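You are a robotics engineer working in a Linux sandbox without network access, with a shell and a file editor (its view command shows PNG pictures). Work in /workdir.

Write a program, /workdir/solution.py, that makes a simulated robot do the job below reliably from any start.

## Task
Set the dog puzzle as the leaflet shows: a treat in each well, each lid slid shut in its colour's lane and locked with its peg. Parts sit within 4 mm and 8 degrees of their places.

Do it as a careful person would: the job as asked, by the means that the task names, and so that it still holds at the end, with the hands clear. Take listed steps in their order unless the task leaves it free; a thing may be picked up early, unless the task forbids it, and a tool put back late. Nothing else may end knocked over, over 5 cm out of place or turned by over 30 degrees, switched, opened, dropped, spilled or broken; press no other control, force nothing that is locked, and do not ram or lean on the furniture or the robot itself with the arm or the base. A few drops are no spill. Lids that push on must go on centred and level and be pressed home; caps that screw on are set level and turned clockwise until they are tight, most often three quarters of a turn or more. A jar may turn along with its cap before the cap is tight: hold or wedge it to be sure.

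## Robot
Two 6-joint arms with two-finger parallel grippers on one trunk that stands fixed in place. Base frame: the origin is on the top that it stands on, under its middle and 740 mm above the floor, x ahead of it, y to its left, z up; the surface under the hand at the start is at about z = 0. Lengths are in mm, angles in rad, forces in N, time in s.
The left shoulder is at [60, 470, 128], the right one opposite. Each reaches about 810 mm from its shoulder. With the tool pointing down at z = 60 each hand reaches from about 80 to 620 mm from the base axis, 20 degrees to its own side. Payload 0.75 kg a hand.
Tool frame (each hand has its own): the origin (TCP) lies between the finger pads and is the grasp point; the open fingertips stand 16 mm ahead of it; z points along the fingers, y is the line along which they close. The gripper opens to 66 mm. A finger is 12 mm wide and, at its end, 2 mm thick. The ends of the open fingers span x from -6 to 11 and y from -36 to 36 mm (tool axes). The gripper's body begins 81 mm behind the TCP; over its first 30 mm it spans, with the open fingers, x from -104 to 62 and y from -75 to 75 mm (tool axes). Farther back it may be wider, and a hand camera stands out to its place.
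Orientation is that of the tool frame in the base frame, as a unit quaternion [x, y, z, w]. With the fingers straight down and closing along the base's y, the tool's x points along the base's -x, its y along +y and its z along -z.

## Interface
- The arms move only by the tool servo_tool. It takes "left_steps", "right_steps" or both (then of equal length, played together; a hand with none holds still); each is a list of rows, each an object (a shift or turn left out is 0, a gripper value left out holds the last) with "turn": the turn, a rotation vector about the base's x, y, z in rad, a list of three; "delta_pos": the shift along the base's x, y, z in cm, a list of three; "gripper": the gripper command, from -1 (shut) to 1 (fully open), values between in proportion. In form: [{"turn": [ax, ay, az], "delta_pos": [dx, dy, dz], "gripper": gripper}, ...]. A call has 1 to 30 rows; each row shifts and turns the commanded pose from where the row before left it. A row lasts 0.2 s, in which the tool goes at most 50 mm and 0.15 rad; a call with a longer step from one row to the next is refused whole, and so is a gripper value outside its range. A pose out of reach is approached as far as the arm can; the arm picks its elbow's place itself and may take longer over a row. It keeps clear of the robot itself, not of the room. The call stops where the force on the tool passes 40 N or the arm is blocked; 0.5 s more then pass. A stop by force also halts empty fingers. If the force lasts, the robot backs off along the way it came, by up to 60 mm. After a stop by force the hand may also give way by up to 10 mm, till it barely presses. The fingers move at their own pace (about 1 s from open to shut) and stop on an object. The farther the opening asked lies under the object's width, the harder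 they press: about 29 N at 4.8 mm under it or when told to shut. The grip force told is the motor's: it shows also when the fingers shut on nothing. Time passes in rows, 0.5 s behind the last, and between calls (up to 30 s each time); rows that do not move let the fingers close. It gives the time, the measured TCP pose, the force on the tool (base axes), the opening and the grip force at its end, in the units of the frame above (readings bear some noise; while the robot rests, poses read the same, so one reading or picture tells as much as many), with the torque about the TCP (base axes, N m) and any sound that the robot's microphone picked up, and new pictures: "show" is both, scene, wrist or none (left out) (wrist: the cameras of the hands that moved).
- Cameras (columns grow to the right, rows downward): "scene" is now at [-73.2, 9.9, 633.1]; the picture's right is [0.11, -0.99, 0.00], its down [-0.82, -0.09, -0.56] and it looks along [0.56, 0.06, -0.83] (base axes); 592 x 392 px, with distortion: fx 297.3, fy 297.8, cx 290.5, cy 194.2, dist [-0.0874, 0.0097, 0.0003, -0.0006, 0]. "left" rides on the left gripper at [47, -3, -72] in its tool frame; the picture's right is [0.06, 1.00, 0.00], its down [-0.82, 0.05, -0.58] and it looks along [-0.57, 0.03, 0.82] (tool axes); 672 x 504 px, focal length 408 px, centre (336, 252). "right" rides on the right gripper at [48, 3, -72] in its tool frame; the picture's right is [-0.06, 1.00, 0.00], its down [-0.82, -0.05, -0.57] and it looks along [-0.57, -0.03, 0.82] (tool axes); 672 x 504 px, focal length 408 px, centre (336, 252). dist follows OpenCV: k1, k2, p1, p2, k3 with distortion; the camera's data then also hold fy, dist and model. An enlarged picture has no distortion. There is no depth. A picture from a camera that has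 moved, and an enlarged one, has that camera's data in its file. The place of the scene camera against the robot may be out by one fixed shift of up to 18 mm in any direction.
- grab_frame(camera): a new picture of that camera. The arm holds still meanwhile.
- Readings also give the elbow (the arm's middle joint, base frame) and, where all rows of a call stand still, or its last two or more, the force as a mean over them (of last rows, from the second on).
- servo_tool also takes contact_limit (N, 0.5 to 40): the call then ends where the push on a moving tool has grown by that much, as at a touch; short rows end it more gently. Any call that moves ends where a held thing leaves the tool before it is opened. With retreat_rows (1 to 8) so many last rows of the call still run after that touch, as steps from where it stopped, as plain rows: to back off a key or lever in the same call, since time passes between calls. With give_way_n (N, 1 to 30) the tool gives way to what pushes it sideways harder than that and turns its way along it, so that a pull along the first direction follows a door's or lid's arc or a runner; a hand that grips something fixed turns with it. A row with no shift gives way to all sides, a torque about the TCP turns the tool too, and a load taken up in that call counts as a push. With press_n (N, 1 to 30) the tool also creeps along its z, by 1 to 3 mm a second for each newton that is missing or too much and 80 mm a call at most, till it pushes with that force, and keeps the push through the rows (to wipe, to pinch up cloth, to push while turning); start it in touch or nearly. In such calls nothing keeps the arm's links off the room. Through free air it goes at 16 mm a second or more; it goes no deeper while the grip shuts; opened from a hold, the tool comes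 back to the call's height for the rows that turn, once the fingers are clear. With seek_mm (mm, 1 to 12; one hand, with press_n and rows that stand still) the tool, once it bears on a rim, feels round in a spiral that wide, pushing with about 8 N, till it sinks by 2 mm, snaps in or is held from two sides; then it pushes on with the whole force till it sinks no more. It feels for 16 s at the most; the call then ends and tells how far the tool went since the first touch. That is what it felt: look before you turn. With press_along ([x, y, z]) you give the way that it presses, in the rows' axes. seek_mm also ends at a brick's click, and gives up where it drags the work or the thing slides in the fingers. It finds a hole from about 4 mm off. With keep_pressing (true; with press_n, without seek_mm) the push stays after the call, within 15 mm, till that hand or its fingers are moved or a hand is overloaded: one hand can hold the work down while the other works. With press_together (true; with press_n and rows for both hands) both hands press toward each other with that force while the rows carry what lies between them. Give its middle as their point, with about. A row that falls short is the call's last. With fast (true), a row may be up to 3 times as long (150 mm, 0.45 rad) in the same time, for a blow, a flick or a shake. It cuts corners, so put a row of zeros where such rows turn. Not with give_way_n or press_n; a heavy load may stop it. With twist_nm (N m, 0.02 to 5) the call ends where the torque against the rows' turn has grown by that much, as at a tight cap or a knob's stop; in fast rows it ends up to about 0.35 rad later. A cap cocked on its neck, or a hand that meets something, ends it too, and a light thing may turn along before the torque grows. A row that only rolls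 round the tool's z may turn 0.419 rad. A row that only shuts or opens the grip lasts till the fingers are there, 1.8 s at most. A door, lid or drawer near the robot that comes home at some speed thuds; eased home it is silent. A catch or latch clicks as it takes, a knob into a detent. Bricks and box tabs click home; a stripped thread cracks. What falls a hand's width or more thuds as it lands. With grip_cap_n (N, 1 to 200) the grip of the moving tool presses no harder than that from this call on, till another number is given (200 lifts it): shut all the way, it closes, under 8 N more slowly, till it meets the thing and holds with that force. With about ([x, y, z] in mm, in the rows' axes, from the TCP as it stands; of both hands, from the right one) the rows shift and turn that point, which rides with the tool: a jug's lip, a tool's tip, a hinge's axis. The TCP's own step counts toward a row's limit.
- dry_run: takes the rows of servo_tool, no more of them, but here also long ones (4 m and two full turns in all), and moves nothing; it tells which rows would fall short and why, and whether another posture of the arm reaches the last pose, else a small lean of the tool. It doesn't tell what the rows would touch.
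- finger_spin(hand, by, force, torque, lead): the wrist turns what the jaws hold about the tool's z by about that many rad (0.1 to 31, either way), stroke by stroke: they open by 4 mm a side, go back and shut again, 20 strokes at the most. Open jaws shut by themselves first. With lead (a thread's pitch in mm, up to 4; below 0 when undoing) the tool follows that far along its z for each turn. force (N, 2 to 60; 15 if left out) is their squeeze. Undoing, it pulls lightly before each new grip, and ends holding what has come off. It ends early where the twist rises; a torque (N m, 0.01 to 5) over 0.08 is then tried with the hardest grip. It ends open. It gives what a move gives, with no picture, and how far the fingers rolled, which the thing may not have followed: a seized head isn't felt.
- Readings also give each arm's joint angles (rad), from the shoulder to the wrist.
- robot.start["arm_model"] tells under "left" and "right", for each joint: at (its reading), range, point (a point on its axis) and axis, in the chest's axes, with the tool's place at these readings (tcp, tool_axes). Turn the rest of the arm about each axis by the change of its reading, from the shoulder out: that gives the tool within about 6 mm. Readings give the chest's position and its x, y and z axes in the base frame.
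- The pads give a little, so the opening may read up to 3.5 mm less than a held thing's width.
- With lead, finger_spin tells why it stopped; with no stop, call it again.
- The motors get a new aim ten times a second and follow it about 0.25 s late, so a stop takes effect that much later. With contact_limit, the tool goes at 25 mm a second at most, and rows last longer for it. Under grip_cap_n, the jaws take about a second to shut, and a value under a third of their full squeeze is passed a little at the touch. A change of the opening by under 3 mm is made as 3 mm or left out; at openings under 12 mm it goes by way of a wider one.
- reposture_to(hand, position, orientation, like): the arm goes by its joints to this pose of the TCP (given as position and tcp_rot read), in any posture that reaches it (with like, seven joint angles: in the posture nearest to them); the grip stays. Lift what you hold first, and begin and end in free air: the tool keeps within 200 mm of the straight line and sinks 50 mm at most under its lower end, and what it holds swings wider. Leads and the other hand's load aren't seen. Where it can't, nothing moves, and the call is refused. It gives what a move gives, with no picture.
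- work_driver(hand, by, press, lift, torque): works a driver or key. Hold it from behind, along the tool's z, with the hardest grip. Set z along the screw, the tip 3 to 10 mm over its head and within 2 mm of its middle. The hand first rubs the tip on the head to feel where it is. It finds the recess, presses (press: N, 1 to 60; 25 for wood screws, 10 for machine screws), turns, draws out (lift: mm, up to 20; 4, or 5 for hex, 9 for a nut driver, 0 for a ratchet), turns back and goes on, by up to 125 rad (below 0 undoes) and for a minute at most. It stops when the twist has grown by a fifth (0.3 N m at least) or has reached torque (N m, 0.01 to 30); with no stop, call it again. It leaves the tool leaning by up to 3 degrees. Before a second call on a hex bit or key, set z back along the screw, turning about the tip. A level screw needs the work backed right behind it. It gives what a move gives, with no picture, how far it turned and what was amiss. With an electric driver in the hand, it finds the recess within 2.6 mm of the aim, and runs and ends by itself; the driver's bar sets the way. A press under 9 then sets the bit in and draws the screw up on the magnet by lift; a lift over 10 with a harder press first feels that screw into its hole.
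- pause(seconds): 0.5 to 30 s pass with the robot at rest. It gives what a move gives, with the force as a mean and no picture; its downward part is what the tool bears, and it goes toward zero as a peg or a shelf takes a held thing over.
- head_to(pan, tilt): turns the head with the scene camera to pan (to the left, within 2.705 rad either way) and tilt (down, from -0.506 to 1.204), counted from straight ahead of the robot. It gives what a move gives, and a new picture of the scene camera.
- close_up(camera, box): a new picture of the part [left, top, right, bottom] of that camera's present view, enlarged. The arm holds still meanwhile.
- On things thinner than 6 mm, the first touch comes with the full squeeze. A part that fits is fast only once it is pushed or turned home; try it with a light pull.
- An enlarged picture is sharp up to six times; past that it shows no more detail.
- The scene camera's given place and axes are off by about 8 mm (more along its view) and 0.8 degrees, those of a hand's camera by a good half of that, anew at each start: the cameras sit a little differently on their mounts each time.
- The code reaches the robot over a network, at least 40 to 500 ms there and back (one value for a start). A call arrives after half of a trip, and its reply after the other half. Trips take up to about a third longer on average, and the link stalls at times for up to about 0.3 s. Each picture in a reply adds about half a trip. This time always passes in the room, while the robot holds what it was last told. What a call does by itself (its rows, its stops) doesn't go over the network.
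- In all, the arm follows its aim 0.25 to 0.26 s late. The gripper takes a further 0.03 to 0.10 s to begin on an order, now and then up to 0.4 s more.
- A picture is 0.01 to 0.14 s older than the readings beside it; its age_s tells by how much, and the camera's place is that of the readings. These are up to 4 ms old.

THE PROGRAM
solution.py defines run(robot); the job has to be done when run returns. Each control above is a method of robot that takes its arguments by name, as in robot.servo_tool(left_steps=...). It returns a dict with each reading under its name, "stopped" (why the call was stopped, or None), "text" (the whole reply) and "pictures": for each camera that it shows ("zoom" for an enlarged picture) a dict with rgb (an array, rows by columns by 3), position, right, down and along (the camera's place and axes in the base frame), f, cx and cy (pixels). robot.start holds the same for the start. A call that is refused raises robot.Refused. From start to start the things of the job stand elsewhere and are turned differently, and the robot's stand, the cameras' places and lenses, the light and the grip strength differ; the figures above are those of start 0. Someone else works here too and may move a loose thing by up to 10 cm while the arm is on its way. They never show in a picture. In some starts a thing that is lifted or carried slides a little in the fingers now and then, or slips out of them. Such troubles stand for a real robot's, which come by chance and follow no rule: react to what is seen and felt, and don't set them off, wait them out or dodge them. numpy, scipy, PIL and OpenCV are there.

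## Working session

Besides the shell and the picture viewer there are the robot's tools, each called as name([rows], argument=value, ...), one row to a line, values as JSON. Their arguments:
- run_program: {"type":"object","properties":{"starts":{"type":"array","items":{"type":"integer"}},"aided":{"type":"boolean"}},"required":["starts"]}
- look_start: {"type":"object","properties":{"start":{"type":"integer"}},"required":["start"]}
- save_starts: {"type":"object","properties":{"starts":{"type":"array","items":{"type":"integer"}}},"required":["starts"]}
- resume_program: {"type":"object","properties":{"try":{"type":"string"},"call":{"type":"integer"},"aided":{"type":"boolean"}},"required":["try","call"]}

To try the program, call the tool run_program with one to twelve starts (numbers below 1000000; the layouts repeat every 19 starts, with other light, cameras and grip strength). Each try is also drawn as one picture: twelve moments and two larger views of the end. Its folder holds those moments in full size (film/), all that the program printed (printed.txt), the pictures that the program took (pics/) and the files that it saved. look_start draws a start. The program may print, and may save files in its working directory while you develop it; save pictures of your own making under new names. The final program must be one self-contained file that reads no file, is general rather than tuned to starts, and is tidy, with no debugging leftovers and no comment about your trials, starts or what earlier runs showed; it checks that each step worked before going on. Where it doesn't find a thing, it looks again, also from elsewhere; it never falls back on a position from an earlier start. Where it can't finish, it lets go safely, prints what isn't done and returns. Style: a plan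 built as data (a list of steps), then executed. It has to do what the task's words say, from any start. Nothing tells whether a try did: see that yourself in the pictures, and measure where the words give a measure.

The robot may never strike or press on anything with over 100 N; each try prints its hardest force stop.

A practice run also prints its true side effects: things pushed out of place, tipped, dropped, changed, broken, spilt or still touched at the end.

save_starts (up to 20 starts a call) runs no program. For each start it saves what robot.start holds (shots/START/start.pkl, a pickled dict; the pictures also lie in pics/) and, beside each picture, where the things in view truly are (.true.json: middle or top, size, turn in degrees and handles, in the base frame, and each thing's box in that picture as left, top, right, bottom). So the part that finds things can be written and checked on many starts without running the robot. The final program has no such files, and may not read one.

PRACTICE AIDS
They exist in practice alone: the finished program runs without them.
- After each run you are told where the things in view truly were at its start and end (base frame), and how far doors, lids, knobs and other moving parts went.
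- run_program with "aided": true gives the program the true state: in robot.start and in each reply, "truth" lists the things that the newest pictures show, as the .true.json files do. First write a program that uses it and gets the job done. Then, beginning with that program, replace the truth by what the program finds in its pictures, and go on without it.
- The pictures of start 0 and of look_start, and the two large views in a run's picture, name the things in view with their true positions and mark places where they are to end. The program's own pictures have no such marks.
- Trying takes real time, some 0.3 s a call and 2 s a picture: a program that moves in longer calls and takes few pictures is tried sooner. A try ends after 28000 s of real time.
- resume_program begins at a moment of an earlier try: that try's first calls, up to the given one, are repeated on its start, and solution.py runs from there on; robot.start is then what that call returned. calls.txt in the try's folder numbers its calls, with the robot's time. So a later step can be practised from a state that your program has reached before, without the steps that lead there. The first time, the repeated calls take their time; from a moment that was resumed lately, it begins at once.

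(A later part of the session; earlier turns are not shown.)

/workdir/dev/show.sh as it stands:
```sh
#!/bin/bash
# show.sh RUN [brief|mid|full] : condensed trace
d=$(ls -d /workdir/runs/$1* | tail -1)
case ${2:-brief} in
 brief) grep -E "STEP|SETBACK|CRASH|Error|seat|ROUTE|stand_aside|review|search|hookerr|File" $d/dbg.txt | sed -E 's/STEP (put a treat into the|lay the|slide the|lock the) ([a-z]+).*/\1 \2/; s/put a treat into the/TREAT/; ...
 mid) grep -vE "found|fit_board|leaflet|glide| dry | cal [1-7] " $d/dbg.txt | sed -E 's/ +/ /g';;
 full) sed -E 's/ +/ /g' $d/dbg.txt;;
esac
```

```bash
cd /workdir; dev/show.sh 013_start2 mid | grep -E "board|SETB|STEP" | grep -v STEP | awk '{k=$0; gsub(/.*\/[0-9]+ /,"",k); split(k,a,/[( )]+/); key=int(a[2]/12)" "int(a[3]/12); if (key!=last || /SETB/) print; last=key}' | cut -c1-150 | head -20; echo; dev/show.sh 013_start4 brief | cut -c1-140 | head -120
```

```text
 46 123 board 318/367 169/263 201/297 (251.4 -1.6 0.0) h-14.6 t0.2 err(0.4 0.4 0.0)0.4
 57 138 board 463/500 266/384 301/406 (252.0 -2.2 -0.0) h-14.7 t0.3 err(1.0 -0.2 -0.0)0.3
 73 169 board 135/165 103/249 63/108 (251.2 -2.5 -0.4) h-15.0 t0.0 err(0.2 -0.5 -0.4)-0.0
 558 967 board 158/168 124/238 100/146 (252.8 -2.4 -0.1) h-14.5 t0.1 err(1.8 -0.4 -0.1)0.5
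 560 970 board 174/189 120/255 72/128 (251.4 -1.7 -0.2) h-14.6 t0.1 err(0.4 0.3 -0.2)0.4
 570 985 board 64/87 19/39 38/249 (252.0 -0.8 -0.3) h-14.7 t0.0 err(1.0 1.2 -0.3)0.3
 572 987 board 109/124 24/63 67/258 (251.0 -2.2 -0.3) h-14.6 t0.0 err(0.0 -0.2 -0.3)0.4
 605 1065 SETBACK set_part the yellow lid is not where it was
 608 1073 scene board (269.0 111.5 0.0) h-1.8 t0.0 err(0.0 0.5 0.0)0.2
 614 1089 board 159/223 58/150 110/323 (268.8 111.6 -0.2) h-1.7 t0.0 err(-0.2 0.6 -0.2)0.3

 33 107 TREAT red
 52 153 stand_aside
 64 179 TREAT red
 97 242 part 102/125 seat (-111.4 48.6 9.9) h0.4 t0.1 true(-111.7 49.8 10.0)
 97 242 TREAT blue
 112 279 stand_aside
 125 307 TREAT blue
 155 360 part 57/123 84/128 56/131 seat (-38.5 49.9 15.4) h-134.0 t12.0 true(-40.1 49.3 10.0)
 155 360 SETBACK insert the dog treat does not sit right
 159 370 TREAT blue
 161 379 part 73/85 seat (-40.3 48.7 10.0) h0.1 t0.0 true(-40.1 49.3 10.0)
 161 379 TREAT yellow
 174 406 stand_aside
 186 431 TREAT yellow
 219 495 part 84/104 seat (40.3 48.3 10.0) h-1.1 t0.0 true(39.9 48.0 10.0)
 219 495 TREAT green
 234 527 stand_aside
 246 551 TREAT green
 272 606 part 70/95 seat (109.2 47.1 10.0) h0.1 t0.0 true(108.6 46.7 10.0)
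 272 606 LAY red
 305 659 part 150/160 seat (-111.9 -20.1 30.3) h0.2 t1.0 true(-111.7 -19.6 30.0)
 305 659 SLIDE red
 307 662 part 153/160 seat (-111.9 -20.0 30.4) h0.1 t0.9 true(-111.7 -19.6 30.0)
 324 688 part 63/65 seat (-113.1 49.9 30.9) h0.0 t0.1 true(-111.7 49.8 30.0)
 324 688 LAY blue
 354 739 part 159/160 seat (-38.2 -19.3 30.5) h0.1 t0.1 true(-38.5 -18.6 30.0)
 354 739 SLIDE blue
 356 742 part 159/160 seat (-38.2 -19.4 30.4) h0.2 t0.1 true(-38.5 -18.6 30.0)
 373 768 part 64/64 seat (-38.2 49.5 28.7) h0.0 t1.0 true(-38.2 49.8 30.0)
 373 768 LAY yellow
 411 830 part 99/116 seat (37.8 -19.4 30.3) h-0.3 t2.1 true(37.4 -20.0 30.0)
 411 830 SLIDE yellow
 413 833 part 132/136 seat (38.0 -19.9 30.5) h-0.1 t0.4 true(37.4 -20.0 30.0)
 430 861 part 76/78 seat (39.6 49.5 29.1) h-0.0 t0.9 true(38.5 49.6 30.0)
 430 861 LAY green
 459 912 part 79/80 seat (112.8 -20.3 30.5) h0.1 t0.8 true(112.2 -20.7 30.0)
 459 912 SLIDE green
 461 915 part 109/121 seat (113.5 -20.5 29.7) h-0.4 t0.4 true(112.2 -20.7 30.0)
 479 942 part 59/66 seat (113.3 48.5 30.4) h-0.2 t1.1 true(113.2 49.0 30.0)
 479 942 PEG red
 511 996 part 78/104 seat (-112.5 -1.9 27.4) h-0.2 t0.8 true(-112.5 -1.2 10.0)
 511 996 SETBACK insert the red peg does not sit right
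 515 1007 PEG red
 517 1013 part 68/70 seat (-112.5 -1.3 13.0) h0.1 t0.5 true(-112.5 -1.2 10.0)
 517 1013 PEG blue
 551 1070 part 74/74 seat (-37.7 -1.5 9.9) h0.1 t0.1 true(-37.8 -1.8 10.0)
 551 1070 PEG yellow
 586 1134 part 64/82 seat (37.6 -1.1 30.3) h0.3 t0.1 true(37.6 -1.3 10.0)
 586 1134 SETBACK insert the yellow peg does not sit right
 590 1144 PEG yellow
 592 1150 part 60/76 seat (37.5 -1.3 10.1) h-0.2 t0.0 true(37.6 -1.3 10.0)
 592 1150 PEG green
 625 1213 part 79/83 seat (112.4 -1.6 9.7) h0.3 t0.2 true(111.1 -1.3 10.0)
 625 1213 review
 627 1217 part 62/67 seat (-112.6 49.6 28.5) h0.0 t0.6 true(-111.7 49.8 30.0)
 629 1220 part 74/74 seat (-112.6 -1.6 12.3) h0.1 t0.2 true(-112.5 -1.2 10.0)
 631 1223 part 66/66 seat (-37.8 49.8 28.7) h-0.0 t1.2 true(-38.2 49.8 30.0)
 633 1226 part 88/96 seat (-38.0 -1.8 15.3) h0.1 t1.2 true(-37.8 -1.8 10.0)
 635 1229 part 65/68 seat (38.5 49.7 29.2) h0.0 t1.3 true(38.5 49.6 30.0)
 637 1232 part 94/94 seat (37.7 -1.1 10.2) h0.2 t0.5 true(37.6 -1.3 10.0)
 639 1235 part 67/69 seat (113.5 48.9 28.8) h0.1 t1.7 true(113.2 49.0 30.0)
 642 1248 part 71/113 41/46 35/114 seat (111.5 -2.0 10.3) h1.0 t0.7 true(111.1 -1.3 10.0)
 642 1248 PEG blue
 645 1259 part 78/78 seat (-37.9 -1.6 10.4) h-0.1 t0.2 true(-37.8 -1.8 10.0)
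 645 1259 review
 647 1262 part 51/63 seat (-112.5 50.1 30.6) h-0.1 t0.2 true(-111.7 49.8 30.0)
 649 1265 part 74/78 seat (-112.4 -1.3 10.6) h0.1 t0.3 true(-112.5 -1.2 10.0)
 651 1268 part 44/45 seat (-37.8 49.8 30.0) h0.1 t0.2 true(-38.2 49.8 30.0)
 653 1271 part 79/81 seat (-37.8 -1.6 10.2) h-0.2 t0.2 true(-37.8 -1.8 10.0)
 655 1274 part 34/55 21/23 54/55 seat (41.1 49.3 30.5) h-179.9 t9.0 true(38.5 49.6 30.0)
 657 1278 part 89/90 seat (37.6 -1.3 10.4) h-0.8 t0.3 true(37.6 -1.3 10.0)
 659 1280 part 65/66 seat (113.6 47.5 29.8) h-0.1 t0.7 true(113.2 49.0 30.0)
 661 1283 part 77/87 seat (112.5 -1.0 9.6) h-2.9 t0.5 true(111.1 -1.3 10.0)
 661 1283 LAY yellow
 663 1286 part 32/52 51/52 76/137 seat (40.8 49.2 30.7) h180.0 t9.3 true(38.5 49.6 30.0)
 665 1293 part 21/37 35/36 37/91 seat (37.8 48.9 30.9) h-179.9 t6.9 true(38.5 49.6 30.0)
 668 1300 part 63/73 seat (39.3 49.0 29.0) h0.1 t1.4 true(38.5 49.6 30.0)
 676 1313 stand_aside
 677 1325 SETBACK stand_aside the left arm stopped: stopped in row 11 (left hand): the arm was blocked; the commanded pose is now the measur
 680 1330 SETBACK find_board the left arm stopped: stopped in row 5 (left hand): the force on the tool passed its limit at 40 N (the reading
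 683 1335 SETBACK find_board the left arm stopped: stopped in row 5 (left hand): the force on the tool passed its limit at 40 N (the reading
 686 1340 SETBACK find_board the left arm stopped: stopped in row 6 (left hand): the force on the tool passed its limit at 40 N (the reading
 686 1340 LAY yellow
 686 1340 stand_aside
 687 1348 SETBACK stand_aside the left arm stopped: stopped in row 8 (left hand): the held thing left the tool; the commanded pose is now th
 693 1362 LAY yellow
 695 1369 part 49/66 seat (37.0 41.7 29.6) h-0.4 t0.6 true(35.8 41.9 30.0)
 695 1369 SLIDE yellow
 697 1373 part 61/63 seat (37.0 42.1 30.8) h-0.2 t0.3 true(35.8 41.9 30.0)
 707 1388 part 28/32 seat (37.0 50.7 30.3) h0.1 t0.1 true(36.0 49.7 30.0)
 707 1388 review
 710 1402 part 59/65 seat (-113.0 41.9 29.3) h-0.2 t0.4 true(-113.2 41.0 30.0)
 712 1405 part 53/53 seat (-113.1 -1.7 16.1) h-0.0 t0.5 true(-113.0 -3.2 10.0)
 714 1409 part 62/63 seat (-38.4 41.8 30.6) h0.0 t0.4 true(-39.2 40.4 30.0)
 716 1412 part 51/51 seat (-37.8 -1.6 11.7) h0.0 t0.3 true(-38.8 -2.4 10.0)
 718 1416 part 37/37 seat (36.9 50.4 30.2) h-0.1 t0.0 true(36.0 49.7 30.0)
 720 1419 part 76/76 seat (37.6 -1.8 10.5) h-0.1 t0.4 true(37.5 -2.5 10.0)
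 723 1431 part 63/65 seat (112.1 36.9 30.6) h-0.2 t0.2 true(111.5 37.6 30.0)
 725 1434 part 45/68 37/37 34/74 seat (112.3 0.1 10.0) h-0.1 t2.3 true(112.4 -1.0 10.0)
 725 1434 SLIDE red
 728 1447 part 66/66 seat (-113.2 42.5 30.8) h0.4 t0.2 true(-113.2 41.0 30.0)
 739 1462 part 64/65 seat (-113.6 49.6 28.6) h-0.0 t0.5 true(-113.8 48.2 30.0)
 739 1462 SLIDE blue
 741 1467 part 54/54 seat (-39.0 41.3 31.2) h0.1 t0.1 true(-39.2 40.4 30.0)
 753 1484 part 66/66 seat (-37.9 49.5 28.9) h0.0 t0.2 true(-38.2 48.9 30.0)
 753 1484 SLIDE green
 756 1498 part 61/63 seat (112.2 37.0 30.6) h-0.3 t0.3 true(111.5 37.6 30.0)
 768 1516 part 57/63 seat (112.3 50.1 27.9) h-0.1 t1.5 true(110.8 49.8 30.0)
 768 1516 PEG red
 770 1520 part 76/79 seat (-112.5 -1.3 9.8) h0.2 t0.4 true(-113.0 -3.2 10.0)
 770 1520 review
 774 1535 part 63/67 seat (-113.3 49.6 28.7) h-0.2 t0.7 true(-113.8 48.2 30.0)
 776 1538 part 73/74 seat (-112.5 -1.5 10.3) h0.1 t0.4 true(-113.0 -3.2 10.0)
 778 1542 part 67/68 seat (-37.9 49.9 29.3) h-0.0 t1.2 true(-38.2 48.9 30.0)
 780 1545 part 88/88 seat (-37.9 -1.6 10.3) h0.1 t0.4 true(-38.8 -2.4 10.0)
 782 1549 part 37/37 seat (36.9 50.3 30.2) h-0.1 t0.0 true(36.0 49.7 30.0)
 784 1552 part 76/76 seat (37.6 -1.5 9.7) h-0.0 t0.4 true(37.5 -2.5 10.0)
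 787 1564 part 66/67 seat (111.6 49.8 29.1) h-0.1 t1.2 true(110.8 49.8 30.0)
 789 1567 part 75/77 seat (112.5 -1.5 10.2) h-0.6 t0.7 true(112.4 -1.0 10.0)
```

```bash
cd /workdir; ls; ls src dev runs | head -100; wc -l src/*.py
```

```text
dev
pics
runs
shots
solution.py
src
start0
dev:
ba.py
build.sh
cal.pkl
cal1.py
cal2.py
cal3.py
colstat.py
e1.py
e2.py
e3.py
exp_cal.py
exp_fric.py
fing0.py
fing1.py
harness.py
hook.py
k0.py
k1.py
lib.py
logs.py
m.png
m2.png
m3.png
mont.py
ov.py
ov.txt
ov0.png
ov1.png
ov2.png
ov3.png
ovl.py
parts1.py
rect.py
replay.py
show.sh
sub.py
t.py
t1.py
t2.py
t3.py
t4.py
t5.py
t6.py
t7.py
t8.py
t_plan.py
t_scene.py

runs:
002_start0
003_start0
004_start0
005_start3
005_start6
006_start3
006_start6
007_start3
007_start6
008_start6
009_start12
010_start12
011_start12
012_start0
012_start13
013_start1
013_start2
013_start4
013_start5

src:
00_head.py
10_geometry.py
20_models.py
30_vision.py
35_finding.py
40_arm.py
50_planner.py
60_world.py
70_job.py
   14 src/00_head.py
  145 src/10_geometry.py
  165 src/20_models.py
  299 src/30_vision.py
   98 src/35_finding.py
  242 src/40_arm.py
  168 src/50_planner.py
  291 src/60_world.py
  420 src/70_job.py
 1842 total
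```

```bash
cd /workdir; cat src/00_head.py src/10_geometry.py src/20_models.py
```

```text
"""Sets the dog puzzle: treats into the wells, lids slid shut in their lanes, pegs into their holes.

Lengths are in mm and angles in rad; a pose is a 4 x 4 matrix. The scene camera finds the things
and a planner picks hand and grasp. The motors' readings are too coarse for the fits, so every
grasp and placement is steered by fitting models of the board and the part to the hand's picture.
"""
from dataclasses import dataclass

import cv2
import numpy as np
from scipy.optimize import least_squares
from scipy.spatial.transform import Rotation


# ---------------------------------------------------------------- geometry

X, Y, Z = np.eye(3)
DEG = np.pi / 180


def first(pair):
    return pair[0]


def shift(x=0.0, y=0.0, z=0.0):
    """The pose of a translation; arrays give a stack of poses."""
    offset = np.stack(np.broadcast_arrays(x, y, z), -1)
    pose = np.tile(np.eye(4), offset.shape[:-1] + (1, 1))
    pose[..., :3, 3] = offset
    return pose


def turn(axis, angle):
    """The pose of a rotation about axis 0, 1 or 2; an array gives a stack of poses."""
    pose = np.tile(np.eye(4), np.shape(angle) + (1, 1))
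    i, j = (axis + 1) % 3, (axis + 2) % 3
    pose[..., i, i] = pose[..., j, j] = np.cos(angle)
    pose[..., j, i] = np.sin(angle)
    pose[..., i, j] = -np.sin(angle)
    return pose


def inverse(pose):
    return np.linalg.inv(pose)


def transform(pose, points):
    return np.asarray(points, float) @ np.swapaxes(pose[..., :3, :3], -1, -2) + (
        pose[:3, 3] if pose.ndim == 2 else pose[..., None, :3, 3])


def from_vector(vector):
    """The pose given by a rotation vector followed by a translation."""
    pose = shift(*vector[3:])
    pose[:3, :3] = Rotation.from_rotvec(vector[:3]).as_matrix()
    return pose


def to_vector(pose):
    return np.r_[Rotation.from_matrix(pose[:3, :3]).as_rotvec(), pose[:3, 3]]


def about(point, motion):
    """The motion, with its rotation taken about a point instead of the origin."""
    return shift(*point) @ motion @ shift(*-np.asarray(point))


def difference(goal, pose):
    """Rotation vector and translation, in the outer axes, that lead from pose to goal."""
    return np.r_[Rotation.from_matrix(goal[:3, :3] @ pose[:3, :3].T).as_rotvec(), goal[:3, 3] - pose[:3, 3]]


def moved(pose, step):
    """The pose after a step of the kind that difference gives."""
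    return about(pose[:3, 3], from_vector(step)) @ pose


def norm(vector):
    return np.linalg.norm(vector, axis=-1)


def unit(vector):
    return vector / np.maximum(norm(vector), 1e-9)[..., None]


def heading(pose):
    return np.arctan2(pose[1, 0] - pose[0, 1], pose[0, 0] + pose[1, 1])


def tilt(pose):
    return np.arccos(np.clip(pose[2, 2], -1, 1))


def wrap(angle):
    return (angle + np.pi) % (2 * np.pi) - np.pi


def levelled(pose, height=None):
    """The pose stood upright, and put at a height if one is given."""
    x, y, z = pose[:3, 3]
    return shift(x, y, z if height is None else height) @ turn(2, heading(pose))


def grid(*axes):
    return np.stack(np.meshgrid(*axes, indexing="ij"), -1).reshape(-1, len(axes))


def tool_down(yaw, lean=0.0):
    """Fingers down, leaning about their closing line; at yaw 0 they lean toward +x."""
    return turn(2, yaw) @ turn(1, np.pi - lean)


class Kinematics:
    """A six-joint arm with a spherical wrist, dimensioned from the robot's own arm model."""

    def __init__(self, model, chest):
        folded, points, axes = np.eye(4), [], []
        for angle, point, axis in zip(model["at"], model["point"], model["axis"]):
            points.append(transform(folded, point))
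            axes.append(folded[:3, :3] @ axis)
            folded = folded @ about(point, from_vector(np.r_[-angle * np.array(axis), 0, 0, 0]))
        used = [0, 1, 3, 4, 5, 6]
        signs = np.sign(np.sum(axes, 1))[used]
        self.limits = np.sort(np.array(model["range"])[used] * signs[:, None], 1)
        self.shoulder = points[1] + [0, 0, chest[2]]
        self.upper = (points[3] - points[1]) * [1, 0, 1]
        self.fore = points[5][2] - points[3][2]
        self.hand = transform(folded, model["tcp"])[2] - points[5][2]

    def frames(self, joints):
        """The frame behind each joint, then the tool's."""
        q = np.moveaxis(np.asarray(joints), -1, 0)
        links = [shift(*self.shoulder) @ turn(2, q[0]), turn(1, q[1]), shift(*self.upper) @ turn(1, q[2]),
                 shift(z=self.fore) @ turn(2, q[3]), turn(1, q[4]), turn(2, q[5]), shift(z=self.hand)]
        for i in range(1, len(links)):
            links[i] = links[i - 1] @ links[i]
        return links

    def tool(self, joints):
        return self.frames(joints)[-1]

    def joints(self, tool):
        """Elbow-up joint angles of a tool pose; out of reach, the arm is stretched toward it."""
        x, y, z = np.moveaxis(tool[..., :3, 3] - self.hand * tool[..., :3, 2] - self.shoulder, -1, 0)
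        radius, upper = np.hypot(x, y), norm(self.upper)
        crank = np.arctan2(self.upper[0], self.upper[2])
        bend = np.arccos(np.clip((radius**2 + z**2 - upper**2 - self.fore**2) / (2 * upper * self.fore), -1, 1))
        waist, elbow = np.arctan2(y, x), bend + crank
        lift = np.arctan2(radius, z) - np.arctan2(self.fore * np.sin(bend), upper + self.fore * np.cos(bend)) - crank
        wrist = turn(1, -lift - elbow) @ turn(2, -waist) @ tool
        return np.stack([waist, lift, elbow, np.arctan2(wrist[..., 1, 2], wrist[..., 0, 2]),
                         np.arccos(np.clip(wrist[..., 2, 2], -1, 1)),
                         np.arctan2(wrist[..., 2, 1], -wrist[..., 2, 0])], -1)

    def span(self, tool):
        """The distance from shoulder to wrist."""
        return norm(tool[..., :3, 3] - self.hand * tool[..., :3, 2] - self.shoulder)


# ---------------------------------------------------------------- the things

OTHER, RED, BLUE, YELLOW, GREEN, BROWN, WOOD, DARK, GLARE = range(9)
COLOUR_NAMES = {RED: "red", BLUE: "blue", YELLOW: "yellow", GREEN: "green"}

# The board's frame lies under its middle: x runs across the lanes, y from the dots to the wells.
LANE_X = {RED: -112.5, BLUE: -37.5, YELLOW: 37.5, GREEN: 112.5}
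BOARD_HALF = np.array([156.0, 92.0])
DECK_Z, RAIL_Z, LIP_Z = 30.2, 37.7, 42.0
LANE_HALF, GAP_HALF = 26.3, 20.1
DOT_Y, RAIL_Y, HOLE_Y, LIP_Y, WELL_Y, WALL_Y = -78.0, -74.0, -0.95, 21.9, 48.1, 80.0
DOT_RADIUS, WELL_RADIUS = 7.85, 18.95
FLOOR_Z = 10.0              # of the wells and the holes
LID_SHUT_Y, LID_LAID_Y = 50.0, -20.0


def ellipse(a, b, count=32):
    angles = np.arange(count) * 2 * np.pi / count
    return np.c_[a * np.cos(angles), b * np.sin(angles)]


def peg_section(colour, grow=0.0):
    """The outline of a peg as it stands in the board, grown by a margin."""
    if colour == RED:
        return ellipse(12.05 + grow, 12.05 + grow)
    if colour == GREEN:
        return ellipse(15.5 + grow, 8.65 + grow)
    sides, across, start = (4, 11.0, np.pi / 4) if colour == BLUE else (6, 11.55, np.pi / 6)
    angles = start + np.arange(sides) * 2 * np.pi / sides
    return np.c_[np.cos(angles), np.sin(angles)] * (across + grow) / np.cos(np.pi / sides)


def plate_section(grow=0.0):
    x, y, cut = 25.0 + grow, 30.0 + grow, 3.9
    quarter = np.array([[x, y - cut], [x - cut, y]])
    return np.vstack([quarter * signs for signs in grid([1, -1], [1, -1])])


def prism(section, low, high, bevels):
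    """The corners of an upright convex piece with bevelled lower and upper rims."""
    levels = [(low, -bevels[0]), (low + bevels[0], 0.0), (high - bevels[1], 0.0), (high, -bevels[1])]
    return np.vstack([np.pad(section(grow), ((0, 0), (0, 1)), constant_values=z) for z, grow in levels])


def disc(radius):
    return lambda grow: ellipse(radius + grow, radius + grow)


@dataclass(eq=False)
class Shape:
    """A part as a union of convex pieces; its frame lies in the middle of its underside."""
    kind: str
    colour: int
    pieces: list
    height: float
    symmetry: int           # equal positions per full turn
    tumbles: list           # the turns that lay it on another side
    seats: np.ndarray       # where the board can hold it, in the board's frame

    @property
    def corners(self):
        return np.vstack(self.pieces)

    @property
    def middle(self):
        return np.array([0, 0, self.height / 2])

    @property
    def width(self):
        """Across its narrowest side, where the fingers take it."""
        return np.ptp(self.pieces[-1][:, :2], axis=0).min()

    @property
    def ends(self):
        """The motions that leave it looking the same, with either end up."""
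        return [np.eye(4)] if self.kind == "lid" else [np.eye(4), about(self.middle, turn(0, np.pi))]

    def __str__(self):
        return f"{COLOUR_NAMES.get(self.colour, 'dog')} {self.kind}"

    def rests(self, tumbled):
        """Poses in which it can rest on a level top, with its middle over the origin."""
        turns = [turn(2, yaw) for yaw in np.arange(0, 360 / self.symmetry, 15) * DEG]
        if tumbled:
            turns += [turn(2, yaw) @ side for side in self.tumbles
                      for yaw in np.arange(0, 360 if self.kind == "lid" else 180, 15) * DEG]
        poses = [pose @ shift(*-self.middle) for pose in turns]
        return [shift(z=-transform(pose, self.corners)[:, 2].min()) @ pose for pose in poses]


YAWS = 24                   # headings tried per full turn; a round part has that many equal positions
PLATE_HEIGHT, KNOB_RADIUS = 6.6, 10.8
ON_SIDE = [turn(1, 90 * DEG)]
TREAT = Shape("treat", BROWN, [prism(disc(13.0), 0, 16, (1.2, 1.2))], 16.0, YAWS, ON_SIDE,
              shift(list(LANE_X.values()), WELL_Y, FLOOR_Z))
LIDS = {colour: Shape("lid", colour, [prism(plate_section, 0, PLATE_HEIGHT, (0.8, 0.9)),
                                      prism(disc(KNOB_RADIUS), PLATE_HEIGHT, 31, (0.0, 2.0))], 31.0, 2,
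                      [turn(1, 121 * DEG), turn(0, 129 * DEG), turn(1, 180 * DEG)],
                      shift(x, np.arange(LID_SHUT_Y, -45, -5), DECK_Z))
        for colour, x in LANE_X.items()}
PEGS = {colour: Shape("peg", colour, [prism(lambda grow, c=colour: peg_section(c, grow), 0, 52, (1.8, 1.8))],
                      52.0, symmetry, [turn(0, 90 * DEG)] if colour == GREEN else ON_SIDE,
                      shift(LANE_X[colour], HOLE_Y, np.arange(FLOOR_Z, DECK_Z, 5)))
        for colour, symmetry in {RED: YAWS, BLUE: 4, YELLOW: 6, GREEN: 2}.items()}

# The leaflet's frame lies under its middle: x runs along it, y to its back.
LEAFLET = np.array([[x, y, z] for x in (-210, 210) for y, z in ((-92, 0), (55, 265), (96, 0))], float)

HOLE, RIM, RAIL, DOT = range(4)


class BoardModel:
    """Points along the board's edges, and the boxes that can hide them."""

    def __init__(self):
        self.samples, boxes = [], [[[-BOARD_HALF[0], WALL_Y, DECK_Z], [*BOARD_HALF, LIP_Z]]]
        for colour, x in LANE_X.items():
            self.ring(peg_section(colour, 0.42) + [x, HOLE_Y], DECK_Z, HOLE, 3.0)
            self.ring(ellipse(WELL_RADIUS, WELL_RADIUS) + [x, WELL_Y], DECK_Z, HOLE, 4.0)
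            self.ring(ellipse(DOT_RADIUS, DOT_RADIUS, 16) + [x, DOT_Y], DECK_Z, DOT + colour - RED, 3.0)
            self.line([x - GAP_HALF, WALL_Y, LIP_Z], [x + GAP_HALF, WALL_Y, LIP_Z], RAIL)
        lanes, (right, back) = np.array(list(LANE_X.values())), BOARD_HALF
        for half, low, high, front, rear in ((LANE_HALF, DECK_Z, RAIL_Z, RAIL_Y, LIP_Y),
                                             (GAP_HALF, RAIL_Z, LIP_Z, LIP_Y, WALL_Y)):
            for a, b in zip(np.r_[-right, lanes + half], np.r_[lanes - half, right]):
                self.line([a, rear, high], [a, front, high], RIM if a == -right else RAIL)
                self.line([a, front, high], [b, front, high], RAIL)
                self.line([b, front, high], [b, rear, high], RIM if b == right else RAIL)
                boxes.append([[a, front, low], [b, WALL_Y, high]])
        self.line([right, back, LIP_Z], [-right, back, LIP_Z], RIM)
        self.line([6 - right, -back - 0.2, DECK_Z], [right - 6, -back - 0.2, DECK_Z], RIM)
        self.points, self.tangents, self.kinds = (np.concatenate(column) for column in zip(*self.samples))
        self.boxes = np.array(boxes)

    def line(self, start, end, kind, spacing=6.0):
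        run = np.subtract(end, start)
        count = max(1, round(norm(run) / spacing))
        self.samples.append((start + (np.arange(count)[:, None] + 0.5) / count * run,
                             np.tile(unit(run), (count, 1)), np.full(count, kind)))

    def ring(self, outline, z, kind, spacing):
        for start, end in zip(outline, np.roll(outline, -1, 0)):
            self.line(np.r_[start, z], np.r_[end, z], kind, spacing)

    def hides(self, points, pose):
        """Which points of the board's frame it hides from a camera in whose frame it lies at pose."""
        rays = inverse(pose)[:3, 3] - points
        rays[np.abs(rays) < 1e-6] = 1e-6
        enter = (self.boxes[None, :, 0] + 0.05 - points[:, None]) / rays[:, None]
        leave = (self.boxes[None, :, 1] - 0.05 - points[:, None]) / rays[:, None]
        boxed = np.maximum(enter, leave).min(2) > np.maximum(np.minimum(enter, leave).max(2), 0)
        exits = (points + rays * (DECK_Z - points[:, 2:]) / rays[:, 2:])[:, :2]
        through_well = norm(exits[:, None] - grid(list(LANE_X.values()), [WELL_Y])).min(1) < WELL_RADIUS
        return boxed.any(1) | ((points[:, 2] < DECK_Z - 1.5) & (np.abs(exits) < BOARD_HALF).all(1) & ~through_well)

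    def outline(self, view, pose):
        """The edge points that a camera sees when the board lies at pose in its frame."""
        seen = ~self.hides(self.points, pose)
        return self.points[seen], self.tangents[seen], self.kinds[seen]


BOARD = BoardModel()
BOARD_CORNERS = grid(*zip([*-BOARD_HALF, 0], [*BOARD_HALF, LIP_Z]))
```

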